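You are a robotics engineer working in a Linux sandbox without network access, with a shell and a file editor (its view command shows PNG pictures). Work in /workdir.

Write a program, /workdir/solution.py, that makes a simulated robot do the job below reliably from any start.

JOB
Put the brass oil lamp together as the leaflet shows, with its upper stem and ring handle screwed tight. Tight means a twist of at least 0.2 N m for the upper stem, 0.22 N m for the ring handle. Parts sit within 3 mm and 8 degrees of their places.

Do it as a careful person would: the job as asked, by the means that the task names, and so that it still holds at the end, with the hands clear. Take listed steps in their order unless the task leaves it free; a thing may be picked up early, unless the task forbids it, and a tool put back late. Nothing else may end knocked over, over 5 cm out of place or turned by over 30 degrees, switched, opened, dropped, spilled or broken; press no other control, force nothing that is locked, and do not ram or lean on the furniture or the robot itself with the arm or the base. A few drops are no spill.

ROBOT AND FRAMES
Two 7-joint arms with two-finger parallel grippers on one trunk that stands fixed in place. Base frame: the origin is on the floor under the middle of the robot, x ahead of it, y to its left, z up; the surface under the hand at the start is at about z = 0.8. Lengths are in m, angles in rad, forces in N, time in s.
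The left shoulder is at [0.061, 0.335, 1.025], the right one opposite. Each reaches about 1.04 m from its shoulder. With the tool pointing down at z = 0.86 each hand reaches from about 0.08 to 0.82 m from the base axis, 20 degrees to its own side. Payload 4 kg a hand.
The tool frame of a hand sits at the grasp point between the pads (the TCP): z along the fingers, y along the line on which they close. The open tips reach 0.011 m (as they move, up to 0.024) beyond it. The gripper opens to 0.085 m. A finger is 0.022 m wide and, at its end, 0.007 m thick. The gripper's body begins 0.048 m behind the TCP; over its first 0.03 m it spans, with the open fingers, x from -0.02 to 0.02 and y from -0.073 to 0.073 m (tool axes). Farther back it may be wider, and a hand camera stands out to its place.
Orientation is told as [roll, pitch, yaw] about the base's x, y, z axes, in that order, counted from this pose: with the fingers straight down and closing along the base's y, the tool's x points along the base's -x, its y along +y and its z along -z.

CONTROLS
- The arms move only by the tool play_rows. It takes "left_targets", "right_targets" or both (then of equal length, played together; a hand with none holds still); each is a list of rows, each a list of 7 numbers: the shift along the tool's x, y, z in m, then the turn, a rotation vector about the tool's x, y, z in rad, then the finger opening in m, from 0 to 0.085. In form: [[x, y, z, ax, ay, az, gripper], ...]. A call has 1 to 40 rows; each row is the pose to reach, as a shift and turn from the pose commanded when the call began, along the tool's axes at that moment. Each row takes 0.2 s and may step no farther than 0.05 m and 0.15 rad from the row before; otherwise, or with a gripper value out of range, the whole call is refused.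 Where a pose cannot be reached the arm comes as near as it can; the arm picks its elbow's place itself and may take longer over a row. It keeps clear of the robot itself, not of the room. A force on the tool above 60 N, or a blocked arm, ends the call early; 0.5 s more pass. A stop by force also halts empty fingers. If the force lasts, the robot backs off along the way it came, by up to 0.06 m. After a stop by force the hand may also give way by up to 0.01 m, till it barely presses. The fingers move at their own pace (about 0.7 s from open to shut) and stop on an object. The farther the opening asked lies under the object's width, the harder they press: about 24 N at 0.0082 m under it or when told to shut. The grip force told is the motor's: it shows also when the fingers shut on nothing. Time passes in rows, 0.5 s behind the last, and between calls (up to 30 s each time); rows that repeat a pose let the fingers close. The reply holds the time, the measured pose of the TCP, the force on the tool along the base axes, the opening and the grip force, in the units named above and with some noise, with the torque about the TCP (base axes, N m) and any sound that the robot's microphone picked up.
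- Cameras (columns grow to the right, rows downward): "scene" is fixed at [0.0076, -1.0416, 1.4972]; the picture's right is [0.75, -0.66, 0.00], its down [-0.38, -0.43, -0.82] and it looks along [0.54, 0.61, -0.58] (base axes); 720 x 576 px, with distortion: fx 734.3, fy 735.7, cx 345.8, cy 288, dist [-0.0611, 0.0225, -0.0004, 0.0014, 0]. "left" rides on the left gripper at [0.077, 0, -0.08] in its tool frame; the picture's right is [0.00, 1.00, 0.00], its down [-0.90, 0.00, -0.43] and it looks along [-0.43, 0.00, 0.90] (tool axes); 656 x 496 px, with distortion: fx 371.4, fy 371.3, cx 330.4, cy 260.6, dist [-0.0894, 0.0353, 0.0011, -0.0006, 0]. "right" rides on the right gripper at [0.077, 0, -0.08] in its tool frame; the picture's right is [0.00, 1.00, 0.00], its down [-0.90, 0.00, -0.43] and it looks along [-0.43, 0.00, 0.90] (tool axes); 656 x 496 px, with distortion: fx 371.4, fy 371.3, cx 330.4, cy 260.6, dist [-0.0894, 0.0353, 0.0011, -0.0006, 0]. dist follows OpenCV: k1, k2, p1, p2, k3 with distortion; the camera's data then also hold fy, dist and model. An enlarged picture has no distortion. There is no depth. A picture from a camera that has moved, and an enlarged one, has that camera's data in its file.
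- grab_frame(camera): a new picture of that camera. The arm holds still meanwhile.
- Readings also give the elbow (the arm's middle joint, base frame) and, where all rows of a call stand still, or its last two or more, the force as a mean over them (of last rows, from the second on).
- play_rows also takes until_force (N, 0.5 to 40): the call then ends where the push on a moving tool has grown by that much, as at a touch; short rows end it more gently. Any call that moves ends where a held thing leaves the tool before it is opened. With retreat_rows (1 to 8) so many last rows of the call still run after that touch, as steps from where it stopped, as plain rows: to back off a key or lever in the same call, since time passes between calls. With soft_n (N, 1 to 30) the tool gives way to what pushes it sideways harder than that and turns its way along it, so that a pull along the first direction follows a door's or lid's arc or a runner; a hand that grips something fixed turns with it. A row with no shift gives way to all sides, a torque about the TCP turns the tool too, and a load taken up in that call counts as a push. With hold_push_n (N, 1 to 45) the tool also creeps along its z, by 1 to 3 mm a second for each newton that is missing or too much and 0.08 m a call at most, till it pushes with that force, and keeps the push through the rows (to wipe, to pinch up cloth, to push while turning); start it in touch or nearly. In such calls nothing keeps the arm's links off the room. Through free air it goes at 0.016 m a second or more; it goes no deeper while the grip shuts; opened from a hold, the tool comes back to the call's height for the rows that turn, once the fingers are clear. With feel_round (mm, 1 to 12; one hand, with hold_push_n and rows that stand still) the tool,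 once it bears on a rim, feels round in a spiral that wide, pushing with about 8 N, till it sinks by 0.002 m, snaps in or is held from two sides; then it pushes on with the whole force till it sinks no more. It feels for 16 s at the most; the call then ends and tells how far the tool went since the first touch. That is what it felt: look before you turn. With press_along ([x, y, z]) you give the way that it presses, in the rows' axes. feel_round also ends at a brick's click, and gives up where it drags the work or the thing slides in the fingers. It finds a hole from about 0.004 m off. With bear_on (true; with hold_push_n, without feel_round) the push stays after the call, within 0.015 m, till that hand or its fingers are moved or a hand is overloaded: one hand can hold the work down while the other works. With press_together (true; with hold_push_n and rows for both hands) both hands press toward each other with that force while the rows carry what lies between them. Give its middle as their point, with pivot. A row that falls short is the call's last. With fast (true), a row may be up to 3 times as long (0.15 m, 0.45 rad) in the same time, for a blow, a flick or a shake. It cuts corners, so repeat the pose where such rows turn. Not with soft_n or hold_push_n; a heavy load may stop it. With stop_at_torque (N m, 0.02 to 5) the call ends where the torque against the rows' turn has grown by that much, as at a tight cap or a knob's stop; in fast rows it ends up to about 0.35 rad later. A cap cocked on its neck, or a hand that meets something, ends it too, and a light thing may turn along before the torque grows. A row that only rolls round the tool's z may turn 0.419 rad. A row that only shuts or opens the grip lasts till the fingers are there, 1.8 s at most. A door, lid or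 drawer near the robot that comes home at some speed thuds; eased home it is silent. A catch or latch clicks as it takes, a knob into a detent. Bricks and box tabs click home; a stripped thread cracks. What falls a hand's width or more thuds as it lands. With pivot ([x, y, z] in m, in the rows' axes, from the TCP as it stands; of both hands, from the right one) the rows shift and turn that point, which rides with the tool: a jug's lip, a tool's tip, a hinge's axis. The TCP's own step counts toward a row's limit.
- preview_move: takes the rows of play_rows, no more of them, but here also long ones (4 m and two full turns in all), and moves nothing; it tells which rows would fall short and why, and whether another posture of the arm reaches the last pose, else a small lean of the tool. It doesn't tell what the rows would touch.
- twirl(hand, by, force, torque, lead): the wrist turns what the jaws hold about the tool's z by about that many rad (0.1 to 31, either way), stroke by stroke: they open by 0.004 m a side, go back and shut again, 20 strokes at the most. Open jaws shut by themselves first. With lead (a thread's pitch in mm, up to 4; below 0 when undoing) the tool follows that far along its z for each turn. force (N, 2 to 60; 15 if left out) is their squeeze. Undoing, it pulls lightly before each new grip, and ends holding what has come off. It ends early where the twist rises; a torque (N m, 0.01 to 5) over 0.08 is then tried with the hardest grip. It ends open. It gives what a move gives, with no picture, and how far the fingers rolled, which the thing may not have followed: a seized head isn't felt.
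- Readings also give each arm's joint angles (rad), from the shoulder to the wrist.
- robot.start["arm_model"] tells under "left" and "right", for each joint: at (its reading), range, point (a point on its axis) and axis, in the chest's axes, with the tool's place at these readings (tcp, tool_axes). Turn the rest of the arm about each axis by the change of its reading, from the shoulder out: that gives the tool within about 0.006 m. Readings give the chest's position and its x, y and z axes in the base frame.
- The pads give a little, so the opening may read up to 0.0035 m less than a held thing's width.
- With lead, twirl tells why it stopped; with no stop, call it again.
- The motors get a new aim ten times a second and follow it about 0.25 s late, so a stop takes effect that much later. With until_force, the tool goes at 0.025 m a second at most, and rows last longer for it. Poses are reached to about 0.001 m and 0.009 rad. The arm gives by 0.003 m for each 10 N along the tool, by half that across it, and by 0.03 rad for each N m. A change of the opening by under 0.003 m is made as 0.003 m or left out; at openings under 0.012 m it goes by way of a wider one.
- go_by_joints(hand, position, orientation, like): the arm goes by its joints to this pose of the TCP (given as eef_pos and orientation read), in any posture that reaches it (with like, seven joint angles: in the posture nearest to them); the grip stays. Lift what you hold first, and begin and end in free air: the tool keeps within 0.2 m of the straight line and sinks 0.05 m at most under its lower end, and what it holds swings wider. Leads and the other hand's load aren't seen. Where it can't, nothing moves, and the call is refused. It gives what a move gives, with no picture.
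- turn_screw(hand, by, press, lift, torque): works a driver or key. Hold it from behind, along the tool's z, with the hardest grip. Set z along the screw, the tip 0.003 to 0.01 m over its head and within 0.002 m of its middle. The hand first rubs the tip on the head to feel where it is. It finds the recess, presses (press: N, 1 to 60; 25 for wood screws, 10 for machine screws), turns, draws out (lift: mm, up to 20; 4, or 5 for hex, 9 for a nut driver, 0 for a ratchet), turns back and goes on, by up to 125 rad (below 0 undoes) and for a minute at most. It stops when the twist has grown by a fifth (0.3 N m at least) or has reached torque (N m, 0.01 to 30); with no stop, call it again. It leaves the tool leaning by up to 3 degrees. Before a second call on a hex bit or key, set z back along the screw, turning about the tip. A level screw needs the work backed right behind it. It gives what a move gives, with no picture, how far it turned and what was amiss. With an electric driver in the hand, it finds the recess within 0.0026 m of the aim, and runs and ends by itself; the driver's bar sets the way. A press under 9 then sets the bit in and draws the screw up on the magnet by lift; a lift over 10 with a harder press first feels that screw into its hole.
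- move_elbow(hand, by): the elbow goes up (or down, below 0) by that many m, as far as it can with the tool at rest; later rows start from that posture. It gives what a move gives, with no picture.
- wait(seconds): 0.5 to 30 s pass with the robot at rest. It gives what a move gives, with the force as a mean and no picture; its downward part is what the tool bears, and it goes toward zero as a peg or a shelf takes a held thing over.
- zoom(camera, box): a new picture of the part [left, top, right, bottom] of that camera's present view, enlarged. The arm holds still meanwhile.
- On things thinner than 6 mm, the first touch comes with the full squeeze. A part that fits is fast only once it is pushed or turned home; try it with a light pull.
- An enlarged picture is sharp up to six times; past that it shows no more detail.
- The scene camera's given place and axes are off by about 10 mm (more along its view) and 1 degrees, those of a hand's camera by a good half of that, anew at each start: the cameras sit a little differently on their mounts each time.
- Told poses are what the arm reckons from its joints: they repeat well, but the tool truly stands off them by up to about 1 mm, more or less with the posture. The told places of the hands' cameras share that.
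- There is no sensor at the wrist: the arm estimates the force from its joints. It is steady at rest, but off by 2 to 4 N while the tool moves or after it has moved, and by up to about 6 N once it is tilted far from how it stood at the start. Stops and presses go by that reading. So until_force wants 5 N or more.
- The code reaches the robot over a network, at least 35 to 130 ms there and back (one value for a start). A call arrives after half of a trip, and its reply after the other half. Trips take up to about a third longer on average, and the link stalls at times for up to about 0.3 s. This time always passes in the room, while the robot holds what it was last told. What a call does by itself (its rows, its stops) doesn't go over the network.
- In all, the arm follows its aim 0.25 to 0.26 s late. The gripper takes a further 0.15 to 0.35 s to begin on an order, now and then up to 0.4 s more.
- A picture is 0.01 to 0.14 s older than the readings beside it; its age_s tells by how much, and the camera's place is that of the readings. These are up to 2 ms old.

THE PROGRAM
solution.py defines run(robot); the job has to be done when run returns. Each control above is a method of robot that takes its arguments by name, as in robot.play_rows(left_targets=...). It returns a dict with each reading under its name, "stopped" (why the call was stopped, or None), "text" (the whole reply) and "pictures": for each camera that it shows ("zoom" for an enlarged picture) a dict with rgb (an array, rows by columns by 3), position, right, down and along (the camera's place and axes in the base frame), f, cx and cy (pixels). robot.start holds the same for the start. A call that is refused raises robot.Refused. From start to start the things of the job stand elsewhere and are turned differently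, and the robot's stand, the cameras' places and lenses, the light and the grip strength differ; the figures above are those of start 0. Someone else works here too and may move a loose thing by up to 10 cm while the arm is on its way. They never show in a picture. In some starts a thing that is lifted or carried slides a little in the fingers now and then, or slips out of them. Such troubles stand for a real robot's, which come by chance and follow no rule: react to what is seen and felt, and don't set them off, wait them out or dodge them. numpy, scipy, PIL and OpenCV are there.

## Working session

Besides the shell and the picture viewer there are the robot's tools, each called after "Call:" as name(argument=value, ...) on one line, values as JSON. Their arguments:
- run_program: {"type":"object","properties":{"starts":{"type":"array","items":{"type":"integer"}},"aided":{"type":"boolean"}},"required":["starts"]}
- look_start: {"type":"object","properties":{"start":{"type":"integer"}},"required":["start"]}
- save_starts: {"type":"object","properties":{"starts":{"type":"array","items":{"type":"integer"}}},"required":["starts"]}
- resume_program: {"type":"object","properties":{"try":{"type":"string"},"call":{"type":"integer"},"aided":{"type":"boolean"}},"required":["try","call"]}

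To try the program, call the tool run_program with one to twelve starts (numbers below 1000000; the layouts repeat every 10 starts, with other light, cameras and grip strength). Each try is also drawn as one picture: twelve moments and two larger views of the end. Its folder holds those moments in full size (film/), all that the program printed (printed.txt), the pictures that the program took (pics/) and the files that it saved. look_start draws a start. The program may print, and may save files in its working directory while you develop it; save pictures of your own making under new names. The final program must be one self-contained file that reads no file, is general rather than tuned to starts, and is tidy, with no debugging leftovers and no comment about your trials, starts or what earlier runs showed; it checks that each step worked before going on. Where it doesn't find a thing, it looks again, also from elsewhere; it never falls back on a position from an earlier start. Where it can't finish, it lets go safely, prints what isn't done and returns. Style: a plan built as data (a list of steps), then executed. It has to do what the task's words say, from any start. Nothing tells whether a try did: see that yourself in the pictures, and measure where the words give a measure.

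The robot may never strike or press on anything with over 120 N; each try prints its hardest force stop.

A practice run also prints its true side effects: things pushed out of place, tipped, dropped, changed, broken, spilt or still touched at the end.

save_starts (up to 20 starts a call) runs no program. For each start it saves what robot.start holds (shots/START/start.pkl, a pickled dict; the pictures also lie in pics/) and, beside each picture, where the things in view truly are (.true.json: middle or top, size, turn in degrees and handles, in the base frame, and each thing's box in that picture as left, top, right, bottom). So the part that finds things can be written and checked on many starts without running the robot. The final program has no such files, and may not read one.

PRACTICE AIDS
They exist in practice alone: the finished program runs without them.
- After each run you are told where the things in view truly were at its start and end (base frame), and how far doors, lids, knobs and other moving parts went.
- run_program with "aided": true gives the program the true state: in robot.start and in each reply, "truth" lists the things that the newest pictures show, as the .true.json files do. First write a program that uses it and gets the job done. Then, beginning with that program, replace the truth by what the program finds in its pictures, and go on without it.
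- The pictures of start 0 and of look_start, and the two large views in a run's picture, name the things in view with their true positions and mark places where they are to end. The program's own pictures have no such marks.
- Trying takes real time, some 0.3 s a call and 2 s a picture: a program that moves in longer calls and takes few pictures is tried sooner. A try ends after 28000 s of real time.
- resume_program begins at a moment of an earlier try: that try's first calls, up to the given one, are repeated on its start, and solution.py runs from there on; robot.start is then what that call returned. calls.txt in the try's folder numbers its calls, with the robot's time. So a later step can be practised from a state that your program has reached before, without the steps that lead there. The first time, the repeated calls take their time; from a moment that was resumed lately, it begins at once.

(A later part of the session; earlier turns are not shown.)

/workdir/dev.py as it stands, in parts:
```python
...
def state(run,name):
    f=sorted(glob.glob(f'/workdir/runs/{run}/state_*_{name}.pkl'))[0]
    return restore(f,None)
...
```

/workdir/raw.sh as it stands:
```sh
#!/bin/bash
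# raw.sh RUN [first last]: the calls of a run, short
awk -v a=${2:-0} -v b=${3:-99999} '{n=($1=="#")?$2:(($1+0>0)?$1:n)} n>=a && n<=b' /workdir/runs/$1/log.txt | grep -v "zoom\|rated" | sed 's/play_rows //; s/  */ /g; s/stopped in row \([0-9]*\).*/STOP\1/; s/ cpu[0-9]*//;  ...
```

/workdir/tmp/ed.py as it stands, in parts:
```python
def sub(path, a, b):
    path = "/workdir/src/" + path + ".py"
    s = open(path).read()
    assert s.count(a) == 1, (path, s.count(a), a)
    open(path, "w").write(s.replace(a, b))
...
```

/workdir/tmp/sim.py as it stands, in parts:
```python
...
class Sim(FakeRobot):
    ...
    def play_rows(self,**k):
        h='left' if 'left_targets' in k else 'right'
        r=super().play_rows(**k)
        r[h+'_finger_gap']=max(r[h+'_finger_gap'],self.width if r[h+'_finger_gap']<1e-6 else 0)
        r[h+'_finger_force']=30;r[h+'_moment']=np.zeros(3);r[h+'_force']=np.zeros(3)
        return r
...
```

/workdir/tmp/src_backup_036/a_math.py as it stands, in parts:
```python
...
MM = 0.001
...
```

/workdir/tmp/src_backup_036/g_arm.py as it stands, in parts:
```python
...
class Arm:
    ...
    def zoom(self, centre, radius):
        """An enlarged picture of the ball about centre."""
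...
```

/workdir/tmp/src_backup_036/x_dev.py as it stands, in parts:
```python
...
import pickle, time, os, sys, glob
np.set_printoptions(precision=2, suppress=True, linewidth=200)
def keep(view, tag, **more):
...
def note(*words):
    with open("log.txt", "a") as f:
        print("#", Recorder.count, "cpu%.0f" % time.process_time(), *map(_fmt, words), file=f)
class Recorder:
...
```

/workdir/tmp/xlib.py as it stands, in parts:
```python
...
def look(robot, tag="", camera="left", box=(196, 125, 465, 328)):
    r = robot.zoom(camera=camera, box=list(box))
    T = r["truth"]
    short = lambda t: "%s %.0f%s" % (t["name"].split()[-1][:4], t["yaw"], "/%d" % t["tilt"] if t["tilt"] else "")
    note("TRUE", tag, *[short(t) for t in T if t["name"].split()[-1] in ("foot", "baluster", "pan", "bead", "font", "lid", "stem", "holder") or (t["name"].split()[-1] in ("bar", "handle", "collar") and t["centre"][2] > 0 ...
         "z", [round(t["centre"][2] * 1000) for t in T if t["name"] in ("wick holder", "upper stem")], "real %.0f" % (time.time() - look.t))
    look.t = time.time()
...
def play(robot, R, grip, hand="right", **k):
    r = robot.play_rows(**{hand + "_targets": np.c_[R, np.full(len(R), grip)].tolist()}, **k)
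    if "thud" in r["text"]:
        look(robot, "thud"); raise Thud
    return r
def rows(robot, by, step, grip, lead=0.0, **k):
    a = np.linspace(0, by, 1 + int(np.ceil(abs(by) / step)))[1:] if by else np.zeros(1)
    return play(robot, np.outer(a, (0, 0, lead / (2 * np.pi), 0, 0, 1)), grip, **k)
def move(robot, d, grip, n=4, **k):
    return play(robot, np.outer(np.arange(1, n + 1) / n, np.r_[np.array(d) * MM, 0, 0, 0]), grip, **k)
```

```bash
cd /workdir && for p in "036_start53 718" "036_start51 677" "031_start41 590"; do set -- $p; echo "== $1"; sed -n "$(($2-9)),$(($2+1))p" runs/$1/log.txt | grep -v zoom | sed 's/play_rows //; s/  */ /g; s/ cpu[0-9]*//' | cut -c1-190; done
```

```text
== 036_start53
# 528 wring 3.14 False twist 0.04 [525.21 -38.97 999.9 ] 1.89 23.60 1.1
529 t972 r n1 [0. 0. 0. 0. 0. 0. 0.] -> [ 526. -39. 1000.] F [-0.3 1.3 0.5] M [-0.22 0.05 0.04] gap 23.6/26 
530 t976 r n15 [0. 0. 0.02 0. 0. 4.01 0. ] {'stop_at_torque': 0.42} -> [ 526. -39. 1000.] F [-1.1 0.6 -0.5] M [ 0.03 -0.03 0.02] gap 23.6/26 
531 t977 r n1 [ 0. 0. 0. 0. 0. 0. 44.] -> [ 526. -38.9 1000. ] F [-0.3 1.1 -0.4] M [-0.15 0.07 0.04] gap 44.4/0 
# 531 wring 0.07 False twist -0.02 [525.21 -38.97 999.9 ] 1.83 23.60 26.1
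532 t981 r n8 [ -0. -0. -0. -0. -0. -180.01 44. ] -> [525.4 -39.2 999.5] F [-0.4 0.5 -0.2] M [-0.01 -0.02 0.16] gap 44.4/0 
533 t981 r n1 [-0.23 0.11 -0.6 0. 0. 0. 44. ] -> [ 525.5 -39.3 1000. ] F [-0.1 0.7 -0.2] M [-0.03 -0.02 0.18] gap 44.4/0 
534 t983 r n1 [ 0. 0. 0. 0. 0. 0. 23.] -> [ 525.5 -39.1 1000. ] F [0.4 1.3 0. ] M [-0.03 0.04 0.16] gap 23.6/0 
535 t991 r n40 [ 0. 0. 0.8 0. 0. 180.01 23. ] {'stop_at_torque': 0.23} -> [526.2 -39.2 999.5] F [ 0.8 0.4 -1.2] M [-0.04 0.14 0.05] gap 23.6/0 
 TEXT heard: thud, thud, thud
536 t993 r n1 [ 0. 0. 0. 0. 0. 0. 44.] -> [526.2 -39.2 999.5] F [ 0.8 0. -1.1] M [-0.05 0.13 0.08] gap 44.4/0 
== 036_start51
500 t841 r n10 [-0.01 0.01 45.27 0.29 -0.12 0.17 44. ] {'until_force': 12} -> [583.6 -35.5 998.9] F [-0.3 -0.7 0.6] M [ 0.06 -0.22 -0.13] gap 44.7/0 
501 t842 r n1 [ 0. 0. 0. 0. 0. 0. 23.] -> [583.5 -35.5 998.8] F [-1.2 -1. 1.1] M [ 0.05 -0.4 -0.11] gap 26.1/18 
502 t852 r n32 [ 0. 0. 0.64 0. 0. 144.19 23. ] {'stop_at_torque': 0.23} -> [583.5 -35.5 998.4] F [-0.8 -2.8 -0.5] M [ 0.31 -0.12 0.03] gap 25.5/17 
503 t853 r n1 [ 0. 0. 0. 0. 0. 0. 44.] -> [583.5 -35.5 998.4] F [-1. -2.6 -0.6] M [ 0.32 -0.14 0. ] gap 44.1/0 
# 503 wring 3.14 False twist 0.03 [582.96 -34.86 998.54] 0.61 25.50 17.2
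504 t856 r n8 [ -0. -0. -0. -0. -0. -180.01 44. ] -> [583.7 -35.7 998.2] F [ 0.4 -0.8 0.6] M [-0.05 0.01 -0.15] gap 44.1/0 
505 t857 r n1 [ 0.1 -0.26 -0.4 0. 0. 0. 44. ] -> [583.6 -35.5 998.3] F [ 0.4 -0.8 0.5] M [-0.04 0.01 -0.14] gap 44.1/0 
506 t859 r n1 [ 0. 0. 0. 0. 0. 0. 23.] -> [583.6 -35.5 999.3] F [-0.6 -1. 3.2] M [-0.65 -0.13 -0.11] gap 25.5/19 
507 t871 r n38 [ 0. 0. 0.76 0. 0. 169.91 23. ] {'stop_at_torque': 0.23} -> [583.5 -35.2 998.6] F [-1.1 -1.8 1.9] M [ 0.25 -0.43 0.01] gap 25.5/18 
 TEXT heard: thud
508 t872 r n1 [ 0. 0. 0. 0. 0. 0. 44.] -> [583.5 -35.3 998. ] F [ 0.2 -1.3 0.2] M [ 0.16 -0.08 -0.1 ] gap 44.1/0 
== 031_start41
431 t697 r n1 [ 1.38 0.14 -0. 0. 0. 0. 44. ] -> [ 598. -29.4 1000.3] F [-0.2 -1.3 1.4] M [ 0.06 -0.13 -0.01] gap 44.0/0 
432 t698 r n1 [0. 0. 0. 0. 0. 0. 0.] -> [598.3 -29.7 999.8] F [ 1.3 -0.7 0.9] M [-0.04 -0.14 -0.01] gap 26.8/41 
433 t703 r n16 [ 0. 0. 0.77 0. 0. 173.58 0. ] {'stop_at_torque': 0.23} -> [598.8 -29.8 999.1] F [0.2 0.1 0.9] M [-0.11 0.02 -0.1 ] gap 26.8/41 
434 t705 r n1 [ 0. 0. 0. 0. 0. 0. 44.] -> [598.8 -29.8 999.1] F [0.1 0. 0.9] M [-0.13 0.01 -0.07] gap 44.0/0 
# 434 wring 3.14 False twist -0.03 [598.43 -29.73 999.58] 0.60
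435 t708 r n8 [ -0. -0. -0. -0. -0. -180.01 44. ] -> [598.6 -29.5 998.6] F [ 0.8 -0.1 0.7] M [-0.17 0.23 0.02] gap 44.0/0 
436 t709 r n1 [-0.25 0.03 -0. 0. 0. 0. 44. ] -> [598.5 -29.4 998.7] F [ 0.7 -0.3 0.8] M [-0.13 0.23 0.02] gap 44.0/0 
437 t711 r n1 [0. 0. 0. 0. 0. 0. 0.] -> [598.6 -29.6 998.8] F [3. 0.9 1.2] M [-0.1 0.12 0.04] gap 26.8/41 
438 t714 r n16 [ 0. 0. 0.79 0. 0. 177.31 0. ] {'stop_at_torque': 0.23} -> [598.2 -30.1 998.2] F [1.4 0.5 0.8] M [-0.23 0.2 0.02] gap 26.8/41 
 TEXT heard: thud, thud, thud
439 t716 r n1 [ 0. 0. 0. 0. 0. 0. 44.] -> [598.2 -30.1 998.2] F [1. 0.5 0.6] M [-0.22 0.18 0.04] gap 44.0/0 
```

```bash
cd /workdir && cat tmp/x6.py; ls runs | tail -5; W=200 ./raw.sh 038_start51 | cut -c1-170 | grep -E "TRUE" | head -70 | cut -c1-150
```

```text
def timed(robot, tag, n, s=1.0):
    out = []
    for _ in range(n):
        t = time.time(); robot.wait(seconds=s); out.append((time.time() - t) / s)
    note("TIME", tag, out)
def run(robot):
    robot = Recorder(robot)
    look(robot, "start")
    timed(robot, "idle", 4)
    for _ in range(2):
        rows(robot, 0, 1, 0.023); timed(robot, "held", 6)
        rows(robot, 0, 1, 0.044); timed(robot, "after", 10, 0.5)
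    for k in range(60):
        d = np.array([0, (1.0, -1.0, 1.5, -1.5)[k % 4], 0])
        move(robot, d, 0.036, 1)
        rows(robot, 0, 1, 0.023); rows(robot, 0.3 * (-1) ** k, 0.3, 0.023); rows(robot, 0, 1, 0.036)
        move(robot, -d, 0.036, 1)
        if k % 10 == 9: look(robot, str(k))
036_start57
036_start58
036_start59
037_start51
038_start51
# 1 TRUE start foot -76 balu -110 pan 141 bead -147 font -30 hold -92 hold -151 hold 72 hold -121 lid 127 stem -85 z (946 946 946 946 1003) real 2
# 92 TRUE 9 foot -76 balu -110 pan 141 bead -146 font -12 hold -58 hold -99 hold 8 hold 166/110 lid 124 stem -94 z (946 946 946 879 1003) real 222
# 143 TRUE 19 foot -76 balu -110 pan 141 bead -146 font -12 hold -58 hold -99 hold 8 hold 166/110 lid 124 stem -94 z (946 946 946 879 1003) real 119
# 194 TRUE 29 foot -76 balu -110 pan 141 bead -146 font -12 hold -58 hold -99 hold 8 hold 166/110 lid 124 stem -106 z (946 946 946 879 1003) real 110
# 245 TRUE 39 foot -76 balu -110 pan 141 bead -146 font -12 hold -58 hold -99 hold 8 hold 167/110 lid 124 stem -108 z (946 946 946 879 1003) real 104
# 296 TRUE 49 foot -76 balu -110 pan 141 bead -146 font -12 hold -58 hold -99 hold 8 hold 167/110 lid 124 stem -114 z (946 946 946 879 1003) real 98
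# 347 TRUE 59 foot -76 balu -110 pan 141 bead -146 font -12 hold -58 hold -99 hold 8 hold 167/110 lid 124 stem -114 z (946 946 946 879 1003) real 72
```

```bash
cd /workdir && W=230 ./raw.sh 036_start54 596 622 | cut -c1-230; for s in 50 52 54 55 56 57 58 59; do grep -E "^# .* (plan ring|sight ring)" runs/036_start$s/log.txt | head -3 | sed 's/  */ /g; s/ cpu[0-9]*//' | cut -c1-150; done
```

```text
596 t1098 r n2 [ 8.24 0.85 -39.11 -0.07 -0.01 0.15 56.5 ] -> [ 603.3 -93.1 1130. ] F [0.8 0.2 0.4] M [ 0.08 0.02 -0.02] gap 57.3/0 
597 t1100 r n9 [-66.5 160.25 124.85 -11.71 -10.27 -47.66 56.5 ] -> [ 650.6 -253.8 998.3] F [ 0.5 0.3 -1.1] M [ 0.13 0.04 -0.08] gap 57.3/0 
598 t1102 r n10 [-105.33 -36.18 122.58 0.1 -5.43 -57.99 56.5 ] -> [ 619.8 -368.6 883.9] F [ 1.2 -1.4 0.6] M [ 0.33 0.38 -0.02] gap 57.3/0 
599 t1103 r n1 [-0.75 0.68 0.81 -0.07 -0.06 -0.07 56.5 ] -> [ 621.3 -368.9 883.5] F [ 0. -1.3 -0.7] M [0.42 0.05 0.01] gap 57.3/0 
# 600 pick ring handle right [0.93] [241.] [-2.11 0.66 -0.15] 0.21
601 t1104 r n1 [ 2.13 -1.35 -0.6 -0.28 0. -0.32 56.5 ] -> [ 618.5 -368.6 882.5] F [3. 0.2 0.1] M [ 0.2 0.34 -0.09] gap 57.3/0 
602 t1107 r n9 [ 0.1 0.12 44.27 0.45 0.45 -0.05 56.5 ] {'until_force': 12} -> [ 630.8 -379.3 840.7] F [ 1.7 -0.4 2.4] M [ 0.37 0.57 -0.23] gap 57.3/0 
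603 t1108 r n1 [g0.] -> [ 630.8 -379.9 841.8] F [ 0.1 -1.4 0.3] M [0.47 0.18 0. ] gap 38.7/26 
# 603 gripped 38.70 38.50 25.5
604 t1110 r n5 [-12.43 0.23 -32.44 0. 0. 0. 0. ] -> [ 630.4 -380.3 877. ] F [ 3.5 0.7 -1.2] M [ 0.08 0.44 -0.23] gap 38.7/26 
R go_by_joints r {'position': [0.783, -0.249, 1.01]} REFUSED it found no way there; nothing moved
605 t1114 r n13 [ -58.36 201.47 -118.81 -51.87 17.08 46.16 0. ] -> [ 782.3 -247.2 1008.9] F [ 2.7 1.9 -2.4] M [-0.03 0.27 0.01] gap 38.7/26 
R go_by_joints r {'position': [0.603, -0.109, 1.124]} REFUSED it found no way there; nothing moved
606 t1117 r n14 [ 200.82 -22.38 -153.52 28.14 45.93 48.23 0. ] -> [ 603.3 -109.6 1125.1] F [-0.2 1. -1.6] M [-0.14 -0.02 -0.26] gap 38.7/26 
607 t1121 go_by_joints r {'position': [0.731, -0.094, 1.062]} -> [ 730.3 -93.7 1062.1] F [ 0.6 2. -2.3] M [ 0.16 -0.08 -0.32] gap 38.7/26 
608 t1125 go_by_joints r {'position': [0.603, -0.109, 1.084]} -> [ 603. -108.9 1084.4] F [ 1. 0.9 -1.4] M [-0.04 0.22 0.09] gap 38.7/26 
609 t1126 r n1 [ 0.01 0.38 0.41 0.03 -0.1 0.07 0. ] -> [ 602.9 -108.9 1084.1] F [ 0.8 1. -1.5] M [-0.03 0.2 0.02] gap 38.7/25 
610 t1127 r n1 [ 2.65 4.12 15.23 0. 0. 0. 0. ] -> [ 611.3 -94.4 1083.8] F [ 0.5 0.9 -2.2] M [ 0.04 0.09 -0.17] gap 38.7/25 
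# 612 poor sight [0.86 0.87] [0.19 0.38]
# 612 sight ring handle [0.87 0.85] [ 0.95 -1.12 1.88] [ 0.89 -0.72 -1.35] lamp [0.28 0.63] [36. 32.] [-1.86 -0.15 -0.18] -0.00
613 t1128 r n1 [g0.] -> [ 611.1 -94.7 1083.6] F [ 0.6 0.9 -2. ] M [ 0.02 0.1 -0.16] gap 38.7/26 
# 615 sight ring handle [0.87 0.85] [0.09 0.06 0.02] [-0.02 -0.05 -0.02] lamp [0.36 0.72] [31. 32.] [-0.44 -0.06 0.08] -0.00
616 t1130 r n2 [ -7.19 -4.9 -17.3 -0.79 0.67 1.41 0. ] -> [ 601.4 -111.5 1080.1] F [ 1. 3.6 -2.3] M [ 0.07 0.16 -0.24] gap 38.7/26 
617 t1131 r n4 [-6.44 0.23 1.54 -0.1 0.19 0.06 0. ] -> [ 601.9 -111.2 1073.3] F [-1.5 2.5 -1.2] M [-0.14 0.22 -0.54] gap 38.7/25 
# 617 over [ 0.28 -0.12 -0.19]
618 t1133 r n11 [-10.66 -0.08 1.81 -0.1 0.19 0.06 0. ] {'until_force': 6} -> [ 601.3 -110.7 1065. ] F [-2.6 1.8 2.5] M [-0.51 0.14 -0.24] gap 7.2/25 STOP9
619 t1135 r n1 [g56.5] -> [ 600.9 -110.4 1064.8] F [-2.2 3.7 0.2] M [-0.31 0. -0.66] gap 56.4/0 
620 t1136 r n4 [ 0.81 0.8 -44.99 0. 0. 0. 56.5 ] -> [ 588.9 -153.6 1073. ] F [ 0.9 2.5 -0.3] M [-0.08 0.18 -0.01] gap 56.4/0 
# 622 slid [ 0.7 -0.51 0. ]
# 622 check oil font [0.52 0.63] [424. 306.] [0.07 0.12 0.29] [0. 0. -0.24]
# 622 check wick holder [0.51 0.7 ] [79. 43.] [ 0.71 0.03 -0.04] [ 0.21 -0.73 0.21]
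# 622 check wick holder [0.62 0.64] [77. 22.] [ 0.46 0.12 -0.49] [-0.47 1.37 -0.05]
# 622 check wick holder [0.54 0.73] [58. 8.] [-0.26 -0.45 -1. ] [0.07 0.12 0.19]
# 622 check wick holder [0.55 0.77] [78. 72.] [-0.06 0.16 -0.45] [-0.43 0.13 0.44]
# 622 check upper stem [0.61 0.67] [199. 138.] [0.13 0.08 0.3 ] [ 0. 0. 0.]
# 622 check shade bar [0.72 0.71] [451. 303.] [-0.36 -0.2 0.07] [0. 0. -0.01]
# 622 check ring handle [0.2 0.19] [241. 241.] [-0.53 -1.77 -1.12] [ 0.02 1.35 -0.59]
# 585 plan ring handle 2 1 right 3.28 w38 | tilt 6 az 80 camz -0.11 open 56 c 1.53 | tilt 95 az 60 camz 1.00 open 56 c 0.71
# 603 sight ring handle [0.85 0.86] [-0.16 0.46 2.25] [-0.05 -0.37 3.26] lamp [0.5 0.68] [33. 32.] [1.06 1.31 0.17] -0.00
# 606 sight ring handle [0.86 0.87] [-0.14 0.29 -0.01] [0.43 0.21 0.38] lamp [0.59 0.73] [32. 32.] [-0.25 0.42 0.16] 0.00
# 693 plan ring handle 2 1 right 3.95 w38 | tilt 21 az 87 camz -0.36 open 44 c 2.09 | tilt 80 az 75 camz 0.98 open 56 c 0.29
# 710 sight ring handle [0.89 0.88] [1.94 0.47 1.19] [0.87 0.2 1.36] lamp [0.77 0.51] [34. 32.] [ 1.63 0.6 -0.06] 0.00
# 713 sight ring handle [0.88 0.89] [-0.04 0.09 -0.03] [ 0.31 -0.1 0.22] lamp [0.78 0.5 ] [33. 32.] [ 0.01 0.22 -0.15] -0.00
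# 594 plan ring handle 2 1 right 2.99 w38 | tilt 21 az -45 camz -0.37 open 56 c 1.14 | tilt 80 az 75 camz 0.98 open 56 c 0.31
# 612 sight ring handle [0.87 0.85] [ 0.95 -1.12 1.88] [ 0.89 -0.72 -1.35] lamp [0.28 0.63] [36. 32.] [-1.86 -0.15 -0.18] -0.00
# 615 sight ring handle [0.87 0.85] [0.09 0.06 0.02] [-0.02 -0.05 -0.02] lamp [0.36 0.72] [31. 32.] [-0.44 -0.06 0.08] -0.00
# 810 plan ring handle 2 1 right 0.28 w6 | tilt 25 az 90 camz 0.42 open 24 c 0.17 | tilt 25 az 60 camz 0.42 open 24 c 0.03
# 824 sight ring handle [0.33 0.93] [ 1.46 0.14 -0.15] [ 1.02 -0.12 0.89] lamp [0.75 0.88] [22. 32.] [-0.16 -0.35 -0.03] -0.00
# 742 plan ring handle 2 1 right 3.16 w38 | tilt 7 az -2 camz -0.11 open 56 c 1.66 | tilt 95 az 60 camz 1.00 open 56 c 0.40
# 761 sight ring handle [0.8 0.91] [-0.25 0.32 1.64] [-0.78 0.09 0.2 ] lamp [0.55 0.63] [32. 32.] [0.76 1.11 0.23] 0.00
# 737 plan ring handle 2 1 None
# 737 plan ring handle 2 4 right 7.02 w22 | tilt 29 az 55 camz 0.02 open 40 c 0.37 | tilt 19 az 28 camz 0.32 open 40 c 5.76
# 737 plan ring handle 1 4 right 7.02 w22 | tilt 29 az 55 camz 0.02 open 40 c 0.37 | tilt 19 az 28 camz 0.32 open 40 c 5.76
# 682 plan ring handle 2 1 right 3.05 w38 | tilt 11 az 13 camz -0.20 open 56 c 1.20 | tilt 90 az 60 camz 1.00 open 56 c 0.24
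# 700 sight ring handle [0.87 0.85] [-0.88 -0.22 0.63] [-1.24 -0.34 2.12] lamp [0.42 0.66] [32. 32.] [ 0.1 -0.38 -0.07] 0.00
# 711 plan ring handle 2 1 right 3.67 w38 | tilt 11 az -95 camz -0.20 open 50 c 1.60 | tilt 90 az 75 camz 1.00 open 56 c 0.50
# 728 sight ring handle [0.85 0.88] [1.78 0.28 1.01] [-0.56 -0.53 0.24] lamp [0.71 0.87] [32. 32.] [ 0.04 -0.07 -0.3 ] -0.00
```

```bash
cd /workdir && cat xb.sh && cat > tmp/x7.py <<'EOF'
def run(robot):
    robot = Recorder(robot)
    look(robot, "start")
    r = move(robot, (0, 0, 2), 0.044, 1)
    def stroke(by, step, **k):
        t0 = robot.wait(seconds=0.5)["time"]
        a = np.r_[0, np.linspace(0, by, 1 + int(np.ceil(by / step)))[1:]]
        r = play(robot, np.outer(a, (0, 0, 1.25 * MM / (2 * np.pi), 0, 0, 1)), 0.023, **k)
        t1 = r["time"]
        a = np.r_[0, np.linspace(0, -5.4, 14)[1:]]
        q = r["right_joint angles"][6]
        r = play(robot, np.outer(a, (0, 0, 0, 0, 0, 1)), 0.044, **{x: k[x] for x in k if x == "fast"})
        note("stroke", by, step, k, "closed", t1 - t0, "back", r["time"] - t1, "q7", q, r["right_joint angles"][6])
        look(robot)
    stroke(2.5, 0.41)
    stroke(5.4, 0.41)
    stroke(5.4, 0.449, fast=True)
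    stroke(5.4, 0.449, fast=True, stop_at_torque=0.4)
    stroke(5.4, 0.41, stop_at_torque=0.4)
    for _ in range(5):
        rows(robot, 0, 1, 0.023); rows(robot, 0.5, 0.05, 0.023, stop_at_torque=0.25); rows(robot, 0, 1, 0.044)
        look(robot)
EOF
./xb.sh tmp/x7.py
```

```text
#!/bin/bash
cd /workdir; cat src/[a-w]_*.py src/x_dev.py tmp/xlib.py $1 > solution.py; python3 -m py_compile solution.py
```

Call:
resume_program(try="036_start51", call=500, aided=true)

```text
start 51: the program crashed; ended at 860 s after 9 calls; force stops 0; side effects: velon stem is still touched; picture: runs/039_start51/film.png
truly, at the start (base frame, m): lamp foot middle [0.7, -0.01, 0.886], turned -90.0 degrees; baluster middle [0.585, 0.2, 0.833], turned -90.0 degrees; drip pan middle [0.68, 0.355, 0.821], turned -96.0 degrees; brass bead middle [0.562, 0.123, 0.823], turned -165.0 degrees; oil font middle [0.71, 0.16, 0.834], turned -45.0 degrees; wick holder middle [0.57, 0.32, 0.822], turned -90.0 degrees; wick holder middle [0.57, 0.27, 0.822], turned -90.0 degrees; wick holder middle [0.556, 0.382, 0.808], turned 177.0 degrees; wick holder middle [0.62, 0.27, 0.822], turned -90.0 degrees; font lid middle [0.605, -0.134, 0.824], turned 150.0 degrees; shade bar middle [0.666, -0.206, 0.822], turned -93.0 degrees; fluted collar middle [0.659, -0.337, 0.82], turned -157.0 degrees; lamp shade middle [0.752, -0.181, 0.85], turned -3.0 degrees; lamp shade middle [0.748, -0.256, 0.85], turned -3.0 degrees; upper stem middle [0.567, -0.24, 0.826], turned 90.0 degrees; ring handle middle [0.711, -0.264, 0.822], turned -39.0 degrees
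truly, at the end (base frame, m): lamp foot middle [0.583, -0.035, 0.886], turned -76.0 degrees; baluster middle [0.583, -0.035, 0.847], turned -110.0 degrees; drip pan middle [0.583, -0.035, 0.874], turned 141.0 degrees; brass bead middle [0.583, -0.035, 0.891], turned -147.0 degrees; oil font middle [0.583, -0.035, 0.92], turned -34.0 degrees; wick holder middle [0.631, -0.067, 0.946], turned -165.0 degrees; wick holder middle [0.587, -0.056, 0.877], turned 118.0 degrees; wick holder middle [0.809, 0.006, 0.808], turned -72.0 degrees; wick holder middle [0.536, -0.002, 0.946], turned -160.0 degrees; font lid middle [0.583, -0.035, 0.95], turned 107.0 degrees; shade bar middle [0.666, -0.206, 0.822], turned -93.0 degrees; fluted collar middle [0.659, -0.337, 0.82], turned -157.0 degrees; lamp shade middle [0.752, -0.181, 0.85], turned -3.0 degrees; lamp shade middle [0.748, -0.256, 0.85], turned -3.0 degrees; upper stem middle [0.583, -0.035, 1.001], turned 180.0 degrees; ring handle middle [0.711, -0.264, 0.822], turned -39.0 degrees
Traceback (most recent call last):
  File "solution.py", line 2666, in run
    stroke(5.4, 0.41)
    ~~~~~~^^^^^^^^^^^
  File "solution.py", line 2658, in stroke
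    r = play(robot, np.outer(a, (0, 0, 1.25 * MM / (2 * np.pi), 0, 0, 1)), 0.023, **k)
  File "solution.py", line 2644, in play
    look(robot, "thud"); raise Thud
                         ^^^^^^^^^^
<run_path>.Thud
```

```bash
cd /workdir && W=220 ./raw.sh 039_start51; grep -n "" runs/039_start51/calls.txt | tail -12 | cut -c1-200; ls runs/039_start51 runs/039_start51/film
```

```text
# 1 TRUE start foot -76 balu -110 pan 141 bead -147 font -30 hold -92 hold -151 hold 72 hold -121 lid 127 stem -85 z (946 946 946 946 1003) real 3
2 t842 r n1 [ 0. 0. 2. 0. 0. 0. 44.] -> [583.1 -35.3 997.5] F [-0.7 -1.3 0. ] M [ 0.22 -0.37 -0.06] gap 44.7/0 
3 t843 wait r {'seconds': 0.5} -> [583.1 -35.3 997.2] F [-0.7 -1.3 0. ] M [ 0.23 -0.36 -0.08] gap 44.7/0 
4 t846 r n8 [ 0. 0. 0.5 0. 0. 143.25 23. ] -> [583.8 -35.5 996.8] F [-0.9 -1.7 -2.4] M [ 0.2 -0.12 -0.16] gap 25.5/17 
5 t852 r n14 [ 0. 0. 0. 0. 0. -309.42 44. ] -> [584. -35.8 996.4] F [-1.3 -2.9 -2. ] M [ 0.3 -0.39 0.06] gap 44.1/0 
# 5 stroke 2.50 0.41 {} closed 3.40 back 6.00 q7 -2.16 2.52
# 6 TRUE foot -76 balu -110 pan 141 bead -147 font -30 hold -92 hold -151 hold 72 hold -121 lid 127 stem 134 z (946 946 946 946 1002) real 23
7 t853 wait r {'seconds': 0.5} -> [583.5 -35.3 997. ] F [-1.5 -2.3 -0.8] M [ 0.34 -0.39 -0.07] gap 44.1/0 
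8 t860 r n15 [ 0. 0. 1.07 0. 0. 309.42 23. ] -> [583.5 -35.5 995.8] F [-2.7 -0.8 -1.2] M [-0.13 -0.55 -0.11] gap 25.5/16 
 TEXT heard: thud, thud
# 9 TRUE thud foot -76 balu -110 pan 141 bead -147 font -34 hold -165 hold 118/90 hold -72/90 hold -160 lid 107 stem 180 z (946 877 808 946 1001) real 31
498:498 837.3 s zoom
499:499 838.2 s play_rows
500:500 840.8 s play_rows
501:501 840.8 s zoom
502:502 841.6 s play_rows
503:503 842.7 s wait
504:504 846.1 s play_rows
505:505 852.1 s play_rows
506:506 852.2 s zoom
507:507 853.2 s wait
508:508 859.5 s play_rows
509:509 859.5 s zoom
runs/039_start51:
calls.txt
film
film.png
log.txt
pics
printed.txt
solution.py

runs/039_start51/film:
00_838s.png
01_838s.png
02_838s.png
03_838s.png
04_838s.png
05_838s.png
06_860s.png
07_860s.png
08_860s.png
09_860s.png
10_860s.png
11_860s.png
```

```bash
cd /workdir
cat > tmp/x8.py <<'EOF'
def run(robot):
    robot = Recorder(robot)
    def stroke(by, step, **k):
        t0 = robot.wait(seconds=0.5)["time"]
        a = np.r_[0, np.linspace(0, by, 1 + int(np.ceil(by / step)))[1:]]
        r = robot.play_rows(right_targets=np.c_[np.outer(a, (0, 0, 1.25 * MM / (2 * np.pi), 0, 0, 1)), 0.023 + 0 * a].tolist(), **k)
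        t1 = r["time"]
        a = np.r_[0, np.linspace(0, -5.4, 14)[1:]]
        q = r["right_joint angles"][6]
        r = robot.play_rows(right_targets=np.c_[np.outer(a, (0, 0, 0, 0, 0, 1)), 0.044 + 0 * a].tolist(), **{x: k[x] for x in k if x == "fast"})
        note("stroke", by, step, k, "closed", t1 - t0, "back", r["time"] - t1, "q7", q, r["right_joint angles"][6])
        look(robot)
    r = move(robot, (0, 0, 2), 0.044, 1)
    rows(robot, 0, 1, 0.023)
    for k in range(6):
        robot.wait(seconds=10); look(robot, "held")
    stroke(2.5, 0.449, fast=True)
    stroke(5.4, 0.449, fast=True)
    stroke(5.4, 0.449, fast=True)
    stroke(5.4, 0.449, fast=True, stop_at_torque=0.4)
    stroke(5.4, 0.41, stop_at_torque=0.4)
    for _ in range(4):
        rows(robot, 0, 1, 0.023); rows(robot, 0.5, 0.05, 0.023, stop_at_torque=0.25); rows(robot, 0, 1, 0.044)
        look(robot)
    move(robot, (0, 0, -40), 0.044, 2)
EOF
./xb.sh tmp/x8.py
```

```text
(no output)
```

Call:
resume_program(try="036_start51", call=500, aided=true)

```text
start 51: the program crashed; ended at 908 s after 15 calls; force stops 0; side effects: velon wick1 on the floor; velon wick3 on the floor; velon stem is still touched; picture: runs/040_start51/film.png
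truly, at the start (base frame, m): lamp foot middle [0.7, -0.01, 0.886], turned -90.0 degrees; baluster middle [0.585, 0.2, 0.833], turned -90.0 degrees; drip pan middle [0.68, 0.355, 0.821], turned -96.0 degrees; brass bead middle [0.562, 0.123, 0.823], turned -165.0 degrees; oil font middle [0.71, 0.16, 0.834], turned -45.0 degrees; wick holder middle [0.57, 0.32, 0.822], turned -90.0 degrees; wick holder middle [0.57, 0.27, 0.822], turned -90.0 degrees; wick holder middle [0.556, 0.382, 0.808], turned 177.0 degrees; wick holder middle [0.62, 0.27, 0.822], turned -90.0 degrees; font lid middle [0.605, -0.134, 0.824], turned 150.0 degrees; shade bar middle [0.666, -0.206, 0.822], turned -93.0 degrees; fluted collar middle [0.659, -0.337, 0.82], turned -157.0 degrees; lamp shade middle [0.752, -0.181, 0.85], turned -3.0 degrees; lamp shade middle [0.748, -0.256, 0.85], turned -3.0 degrees; upper stem middle [0.567, -0.24, 0.826], turned 90.0 degrees; ring handle middle [0.711, -0.264, 0.822], turned -39.0 degrees
truly, at the end (base frame, m): lamp foot middle [0.583, -0.035, 0.886], turned -76.0 degrees; baluster middle [0.584, -0.035, 0.847], turned -110.0 degrees; drip pan middle [0.583, -0.035, 0.874], turned 141.0 degrees; brass bead middle [0.583, -0.035, 0.891], turned -147.0 degrees; oil font middle [0.583, -0.035, 0.92], turned -35.0 degrees; wick holder middle [0.631, -0.069, 0.946], turned -75.0 degrees; wick holder middle [0.495, 0.22, 0.008], turned -47.0 degrees; wick holder middle [0.617, 0.012, 0.946], turned 44.0 degrees; wick holder middle [-0.697, 0.763, 0.008], turned 54.0 degrees; font lid middle [0.583, -0.035, 0.95], turned 108.0 degrees; shade bar middle [0.666, -0.206, 0.822], turned -93.0 degrees; fluted collar middle [0.659, -0.337, 0.82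], turned -157.0 degrees; lamp shade middle [0.752, -0.181, 0.85], turned -3.0 degrees; lamp shade middle [0.748, -0.256, 0.85], turned -3.0 degrees; upper stem middle [0.583, -0.035, 1.003], turned -83.0 degrees; ring handle middle [0.711, -0.264, 0.822], turned -39.0 degrees
Traceback (most recent call last):
  File "solution.py", line 2667, in run
    stroke(2.5, 0.449, fast=True)
    ~~~~~~^^^^^^^^^^^^^^^^^^^^^^^
  File "solution.py", line 2656, in stroke
    r = robot.play_rows(right_targets=np.c_[np.outer(a, (0, 0, 1.25 * MM / (2 * np.pi), 0, 0, 1)), 0.023 + 0 * a].tolist(), **k)
  File "solution.py", line 2568, in call
    opts = {k: (np.round(v, 3).tolist() if not isinstance(v, str) else v) for k, v in a.items() if "targets" not in k and k not in ("hand", "camera", "like", "orientation")}
                ~~~~~~~~^^^^^^
numpy._core._exceptions._UFuncOutputCastingError: Cannot cast ufunc 'multiply' output from dtype('float64') to dtype('bool') with casting rule 'same_kind'
```

```bash
cd /workdir && W=170 ./raw.sh 040_start51 | grep -v wait | sed 's/foot -76 balu -110 pan 141 //'
```

```text
1 t842 r n1 [ 0. 0. 2. 0. 0. 0. 44.] -> [583.1 -35.3 997.4] F [-0.1 -2.3 -0.3] M [ 0.25 -0.3 -0.03] gap 44.7/0 
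2 t843 r n1 [g23.] -> [583.3 -35.6 997.3] F [-0.7 -1.6 0.5] M [ 0.23 -0.41 -0.04] gap 25.5/18 
 TEXT heard: thud, thud, thud, thud
# 4 TRUE held bead -147 font -35 hold -75 hold -47/90 hold 44 hold 54/90 lid 108 stem -84 z (946 8 946 8 1003) real 51
# 6 TRUE held bead -147 font -35 hold -75 hold -47/90 hold 44 hold 54/90 lid 108 stem -84 z (946 8 946 8 1003) real 43
# 8 TRUE held bead -147 font -35 hold -75 hold -47/90 hold 44 hold 54/90 lid 108 stem -83 z (946 8 946 8 1003) real 39
# 10 TRUE held bead -147 font -35 hold -75 hold -47/90 hold 44 hold 54/90 lid 108 stem -83 z (946 8 946 8 1003) real 41
# 12 TRUE held bead -147 font -35 hold -75 hold -47/90 hold 44 hold 54/90 lid 108 stem -83 z (946 8 946 8 1003) real 40
# 14 TRUE held bead -147 font -35 hold -75 hold -47/90 hold 44 hold 54/90 lid 108 stem -83 z (946 8 946 8 1003) real 40
```

```bash
cd /workdir && python3 - <<'EOF'
from tmp.ed import *
sub('src/x_dev.py', "if not isinstance(v, str) else v)", "if not isinstance(v, (str, bool)) else v)")
sub('src/x_dev.py', "np.set_printoptions(", "np.seterr(all='ignore')\nnp.set_printoptions(")
EOF
cat >> tmp/xlib.py <<'EOF'
def yaws(robot):
    T = robot.zoom(camera="left", box=[196, 125, 465, 328])["truth"]
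    return [(round(t["yaw"]), round(t["centre"][2] * 1000)) for t in T if t["name"].split()[-1] in ("font", "lid", "holder", "bead")]
def kicked(robot, first, tag):
    now = yaws(robot)
    if len(now) != len(first) or np.abs(np.array(now) - first).max() > 2:
        note("KICK", tag, first, now); return True
EOF
cat > tmp/x9.py <<'EOF'
def run(robot):
    robot = Recorder(robot)
    go = lambda g: robot.play_rows(right_targets=[[0, 0, 0, 0, 0, 0, g]])
    first = yaws(robot)
    move(robot, (0, 0, 2), 0.044, 1)
    def trial():
        for n in range(12):
            go(0.023)
            if kicked(robot, first, ("closed", n)): return
            for k, s in enumerate((0.5, 1, 2, 4)):
                robot.wait(seconds=s)
                if kicked(robot, first, ("wait", n, s)): return
            go(0.044)
            if kicked(robot, first, ("opened", n)): return
        note("no kick")
    trial()
    go(0.044)
    for k in ({}, {"fast": True}):
        for by in (2.5, -2.5):
            t = robot.wait(seconds=0.5)["time"]
            r = rows(robot, by, 0.449 if k else 0.418, 0.044, **k)
            note("speed", by, k, r["time"] - t, r["right_joint angles"][6])
    move(robot, (0, 0, -40), 0.044, 2)
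EOF
./xb.sh tmp/x9.py
```

```text
Traceback (most recent call last):
  File "<stdin>", line 2, in <module>
  File "/workdir/tmp/ed.py", line 3, in sub
    s = open(path).read()
        ~~~~^^^^^^
FileNotFoundError: [Errno 2] No such file or directory: '/workdir/src/src/x_dev.py.py'
```

Call:
resume_program(try="036_start51", call=500, aided=true)

```text
start 51: the program crashed; ended at 865 s after 22 calls; force stops 0; side effects: none; picture: runs/041_start51/film.png
truly, at the start (base frame, m): lamp foot middle [0.7, -0.01, 0.886], turned -90.0 degrees; baluster middle [0.585, 0.2, 0.833], turned -90.0 degrees; drip pan middle [0.68, 0.355, 0.821], turned -96.0 degrees; brass bead middle [0.562, 0.123, 0.823], turned -165.0 degrees; oil font middle [0.71, 0.16, 0.834], turned -45.0 degrees; wick holder middle [0.57, 0.32, 0.822], turned -90.0 degrees; wick holder middle [0.57, 0.27, 0.822], turned -90.0 degrees; wick holder middle [0.556, 0.382, 0.808], turned 177.0 degrees; wick holder middle [0.62, 0.27, 0.822], turned -90.0 degrees; font lid middle [0.605, -0.134, 0.824], turned 150.0 degrees; shade bar middle [0.666, -0.206, 0.822], turned -93.0 degrees; fluted collar middle [0.659, -0.337, 0.82], turned -157.0 degrees; lamp shade middle [0.752, -0.181, 0.85], turned -3.0 degrees; lamp shade middle [0.748, -0.256, 0.85], turned -3.0 degrees; upper stem middle [0.567, -0.24, 0.826], turned 90.0 degrees; ring handle middle [0.711, -0.264, 0.822], turned -39.0 degrees
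truly, at the end (base frame, m): lamp foot middle [0.583, -0.035, 0.886], turned -76.0 degrees; baluster middle [0.583, -0.035, 0.847], turned -110.0 degrees; drip pan middle [0.583, -0.035, 0.874], turned 141.0 degrees; brass bead middle [0.583, -0.035, 0.891], turned -147.0 degrees; oil font middle [0.583, -0.035, 0.92], turned -21.0 degrees; wick holder middle [0.63, -0.055, 0.952], turned -49.0 degrees; wick holder middle [0.562, -0.089, 0.946], turned -135.0 degrees; wick holder middle [0.584, 0.08, 0.808], turned 74.0 degrees; wick holder middle [0.559, -0.052, 0.877], turned -163.0 degrees; font lid middle [0.583, -0.034, 0.95], turned 123.0 degrees; shade bar middle [0.666, -0.206, 0.822], turned -93.0 degrees; fluted collar middle [0.659, -0.337, 0.82], turned -157.0 degrees; lamp shade middle [0.752, -0.181, 0.85], turned -3.0 degrees; lamp shade middle [0.748, -0.256, 0.85], turned -3.0 degrees; upper stem middle [0.583, -0.035, 1.003], turned -84.0 degrees; ring handle middle [0.711, -0.264, 0.822], turned -39.0 degrees
Traceback (most recent call last):
  File "solution.py", line 2678, in run
    r = rows(robot, by, 0.449 if k else 0.418, 0.044, **k)
  File "solution.py", line 2648, in rows
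    return play(robot, np.outer(a, (0, 0, lead / (2 * np.pi), 0, 0, 1)), grip, **k)
  File "solution.py", line 2642, in play
    r = robot.play_rows(**{hand + "_targets": np.c_[R, np.full(len(R), grip)].tolist()}, **k)
  File "solution.py", line 2568, in call
    opts = {k: (np.round(v, 3).tolist() if not isinstance(v, str) else v) for k, v in a.items() if "targets" not in k and k not in ("hand", "camera", "like", "orientation")}
                ~~~~~~~~^^^^^^
numpy._core._exceptions._UFuncOutputCastingError: Cannot cast ufunc 'multiply' output from dtype('float64') to dtype('bool') with casting rule 'same_kind'
```

```bash
cd /workdir && grep -E "^#|TEXT" runs/041_start51/log.txt | cut -c1-250
```

```text
# 16 cpu1 KICK (closed 1) ((-147 891) (-30 920) (-92 946) (-151 946) (72 946) (-121 946) (127 950)) ((-147 891) (-18 920) (-24 948) (-133 948) (71 946) (-105 947) (127 950))
# 19 cpu1 speed 2.50 {} 2.70 -2.13
# 21 cpu1 speed -2.50 {} 2.40 -0.31
```

```bash
cd /workdir && cat tmp/ed.py && python3 - <<'EOF'
from tmp.ed import *
sub('x_dev', "if not isinstance(v, str) else v)", "if not isinstance(v, (str, bool)) else v)")
sub('x_dev', "np.set_printoptions(", "np.seterr(all='ignore')\nnp.set_printoptions(")
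EOF
W=170 ./raw.sh 041_start51 | head -16; sed -n '501,520p' runs/041_start51/calls.txt | tr '\n' ';'
```

```text
def sub(path, a, b):
    path = "/workdir/src/" + path + ".py"
    s = open(path).read()
    assert s.count(a) == 1, (path, s.count(a), a)
    open(path, "w").write(s.replace(a, b))
def cut(path, first, upto, new):
    """replace from the text `first` up to (not including) `upto` (None = the end)"""
    path = "/workdir/src/" + path + ".py"
    s = open(path).read()
    assert s.count(first) == 1, (path, s.count(first), first)
    i = s.index(first); j = len(s) if upto is None else s.index(upto, i + 1)
    open(path, "w").write(s[:i] + new + s[j:])
2 t842 r n1 [ 0. 0. 2. 0. 0. 0. 44.] -> [583.1 -35.3 997.5] F [-0.7 -1.3 0. ] M [ 0.22 -0.37 -0.06] gap 44.7/0 
3 t843 r n1 [g23.] -> [583.3 -35.6 997.3] F [-0.8 -1.9 -0.5] M [ 0.29 -0.37 -0.09] gap 25.5/18 
5 t844 wait r {'seconds': 0.5} -> [583.3 -35.6 997.3] F [-0.8 -1.7 -0.6] M [ 0.26 -0.37 -0.1 ] gap 25.5/18 
7 t846 wait r {'seconds': 1} -> [583.3 -35.6 997.3] F [-0.8 -1.6 -0.6] M [ 0.26 -0.37 -0.07] gap 25.5/17 
9 t848 wait r {'seconds': 2} -> [583.3 -35.6 997.3] F [-0.9 -1.7 -0.6] M [ 0.28 -0.36 -0.1 ] gap 25.5/17 
11 t853 wait r {'seconds': 4} -> [583.3 -35.6 997.3] F [-0.9 -1.7 -0.6] M [ 0.29 -0.34 -0.1 ] gap 25.5/18 
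13 t854 r n1 [g44.] -> [583.3 -35.7 997.3] F [-0.8 -1.8 -0.7] M [ 0.29 -0.34 -0.09] gap 44.1/0 
15 t856 r n1 [g23.] -> [583.3 -35.6 997.4] F [-1.1 -1.6 -0.7] M [ 0.24 -0.37 -0.08] gap 25.5/18 
# 16 KICK (closed 1) ((-147 891) (-30 920) (-92 946) (-151 946) (72 946) (-121 946) (127 950)) ((-147 891) (-18 920) (-24 948) (-133 948) (71 946) (-105 947) (127 950))
17 t857 r n1 [g44.] -> [583.3 -35.6 997.4] F [-1. -1.8 -0.8] M [ 0.25 -0.34 -0.08] gap 44.1/0 
18 t858 wait r {'seconds': 0.5} -> [583.3 -35.6 997.4] F [-1. -1.9 -0.7] M [ 0.28 -0.39 -0.09] gap 44.1/0 
19 t860 r n6 [ 0. 0. 0. 0. 0. 143.25 44. ] -> [582.8 -35.4 996.6] F [-0.5 -2.1 -2.1] M [ 0.27 0.01 -0.1 ] gap 44.1/0 
# 19 speed 2.50 {} 2.70 -2.13
20 t862 wait r {'seconds': 0.5} -> [582.9 -35.4 996.9] F [-0.5 -2.2 -2. ] M [ 0.24 0.01 -0.09] gap 44.1/0 
21 t864 r n6 [ 0. 0. 0. 0. 0. -143.25 44. ] -> [583.5 -36.4 996.6] F [-0.3 -2. -1.7] M [ 0.24 -0.17 -0.13] gap 44.1/0 
# 21 speed -2.50 {} 2.40 -0.31
501 840.8 s zoom;502 841.6 s play_rows;503 842.8 s play_rows;504 842.8 s zoom;505 843.9 s wait;506 844.0 s zoom;507 845.5 s wait;508 845.6 s zoom;509 848.2 s wait;510 848.2 s zoom;511 852.8 s wait;512 852.9 s zoom;513 854.1 s play_rows;514 854.1 s zoom;515 855.5 s play_rows;516 855.6 s zoom;517 856.7 s play_rows;518 857.8 s wait;519 860.5 s play_rows;520 861.6 s wait;
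```

```bash
cd /workdir && cat > tmp/x10.py <<'EOF'
def timed(robot, tag, n=2, s=1.0):
    out = []
    for _ in range(n):
        t = time.time(); r = robot.wait(seconds=s); out.append((time.time() - t) / s)
    note("TIME", tag, out, "gap", r["right_finger_gap"] * 1000, r["right_finger_force"], r["right_force"])
def run(robot):
    robot = Recorder(robot)
    go = lambda g: robot.play_rows(right_targets=[[0, 0, 0, 0, 0, 0, g]])
    first = yaws(robot)
    move(robot, (0, 0, 2), 0.044, 1)
    def trial():
        timed(robot, "idle")
        go(0.036); move(robot, (0, 4.5, 0), 0.036, 4); timed(robot, "side 4.5")
        for n in range(3):
            move(robot, (0, 0.6, 0), 0.036, 1); timed(robot, "side more")
        move(robot, (0, -6.3, 0), 0.036, 3); timed(robot, "back")
        if kicked(robot, first, "side"): return
        for g in (27, 26.2, 25.6, 25.0):
            go(g * MM); timed(robot, g); go(0.036)
            if kicked(robot, first, g): return
        for g, count in ((25.3, 30), (23, 30)):
            for n in range(count):
                go(g * MM); robot.wait(seconds=0.5); go(0.036)
                if n % 3 == 2 and kicked(robot, first, (g, n)): return
            note("no kick", g)
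    trial()
    go(0.044)
    for by in (2.5, -2.5):
        t = robot.wait(seconds=0.5)["time"]
        r = rows(robot, by, 0.449, 0.044, fast=True)
        note("speed", by, r["time"] - t, r["right_joint angles"][6])
    move(robot, (0, 0, -40), 0.044, 2)
EOF
./xb.sh tmp/x10.py
```

```text
(no output)
```

Call:
resume_program(try="036_start51", call=500, aided=true)

```text
start 51: the program ran to its end; ended at 892 s after 42 calls; force stops 0; side effects: velon wick1 on the floor; picture: runs/042_start51/film.png
truly, at the start (base frame, m): lamp foot middle [0.7, -0.01, 0.886], turned -90.0 degrees; baluster middle [0.585, 0.2, 0.833], turned -90.0 degrees; drip pan middle [0.68, 0.355, 0.821], turned -96.0 degrees; brass bead middle [0.562, 0.123, 0.823], turned -165.0 degrees; oil font middle [0.71, 0.16, 0.834], turned -45.0 degrees; wick holder middle [0.57, 0.32, 0.822], turned -90.0 degrees; wick holder middle [0.57, 0.27, 0.822], turned -90.0 degrees; wick holder middle [0.556, 0.382, 0.808], turned 177.0 degrees; wick holder middle [0.62, 0.27, 0.822], turned -90.0 degrees; font lid middle [0.605, -0.134, 0.824], turned 150.0 degrees; shade bar middle [0.666, -0.206, 0.822], turned -93.0 degrees; fluted collar middle [0.659, -0.337, 0.82], turned -157.0 degrees; lamp shade middle [0.752, -0.181, 0.85], turned -3.0 degrees; lamp shade middle [0.748, -0.256, 0.85], turned -3.0 degrees; upper stem middle [0.567, -0.24, 0.826], turned 90.0 degrees; ring handle middle [0.711, -0.264, 0.822], turned -39.0 degrees
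truly, at the end (base frame, m): lamp foot middle [0.583, -0.035, 0.886], turned -76.0 degrees; baluster middle [0.583, -0.035, 0.847], turned -110.0 degrees; drip pan middle [0.583, -0.035, 0.874], turned 141.0 degrees; brass bead middle [0.583, -0.035, 0.891], turned -151.0 degrees; oil font middle [0.583, -0.035, 0.92], turned -179.0 degrees; wick holder middle [0.554, -0.019, 0.877], turned -66.0 degrees; wick holder middle [0.403, 0.425, 0.008], turned 13.0 degrees; wick holder middle [0.607, -0.055, 0.877], turned 146.0 degrees; wick holder middle [0.861, 0.046, 0.808], turned -3.0 degrees; font lid middle [0.583, -0.035, 0.95], turned -18.0 degrees; shade bar middle [0.666, -0.206, 0.822], turned -93.0 degrees; fluted collar middle [0.659, -0.337, 0.82], turned -157.0 degrees; lamp shade middle [0.752, -0.181, 0.85], turned -3.0 degrees; lamp shade middle [0.748, -0.256, 0.85], turned -3.0 degrees; upper stem middle [0.583, -0.035, 1.003], turned -86.0 degrees; ring handle middle [0.711, -0.264, 0.822], turned -39.0 degrees
```

```bash
cd /workdir && grep -E "^#|TEXT" runs/042_start51/log.txt | cut -c1-250
```

```text
# 4 cpu1 TIME idle (1.44 1.64) gap 44.70 0.10 (-0.70 -1.30 0.00)
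# 8 cpu1 TIME side 4.5 (1.39 1.43) gap 35.70 0.10 (-2.10 -2.80 0.50)
# 11 cpu1 TIME side more (1.45 1.40) gap 35.70 0.00 (-2.00 -2.80 0.40)
# 14 cpu1 TIME side more (4.56 4.59) gap 36.00 0.70 (-3.80 -2.10 0.90)
# 17 cpu1 TIME side more (4.42 4.35) gap 36.00 0.30 (-3.80 -2.00 0.90)
# 20 cpu1 TIME back (1.53 1.43) gap 35.70 0.20 (-0.60 -2.00 -1.50)
# 24 cpu1 TIME 27 (1.59 1.58) gap 26.70 0.00 (-0.50 -2.00 -1.60)
# 29 cpu1 TIME 26.20 (1.33 1.67) gap 26.70 0.10 (-0.50 -1.90 -1.50)
    TEXT heard: thud
# 34 cpu1 TIME 25.60 (5.01 8.72) gap 25.50 0.20 (-1.60 -1.60 -0.90)
    TEXT heard: thud, thud, thud
# 36 cpu1 KICK 25.60 ((-147 891) (-30 920) (-92 946) (-151 946) (72 946) (-121 946) (127 950)) ((-151 891) (-179 920) (-66 877) (13 8) (146 877) (-3 808) (-18 950))
# 39 cpu1 speed 2.50 2.70 -2.14
# 41 cpu1 speed -2.50 2.50 -0.30
```

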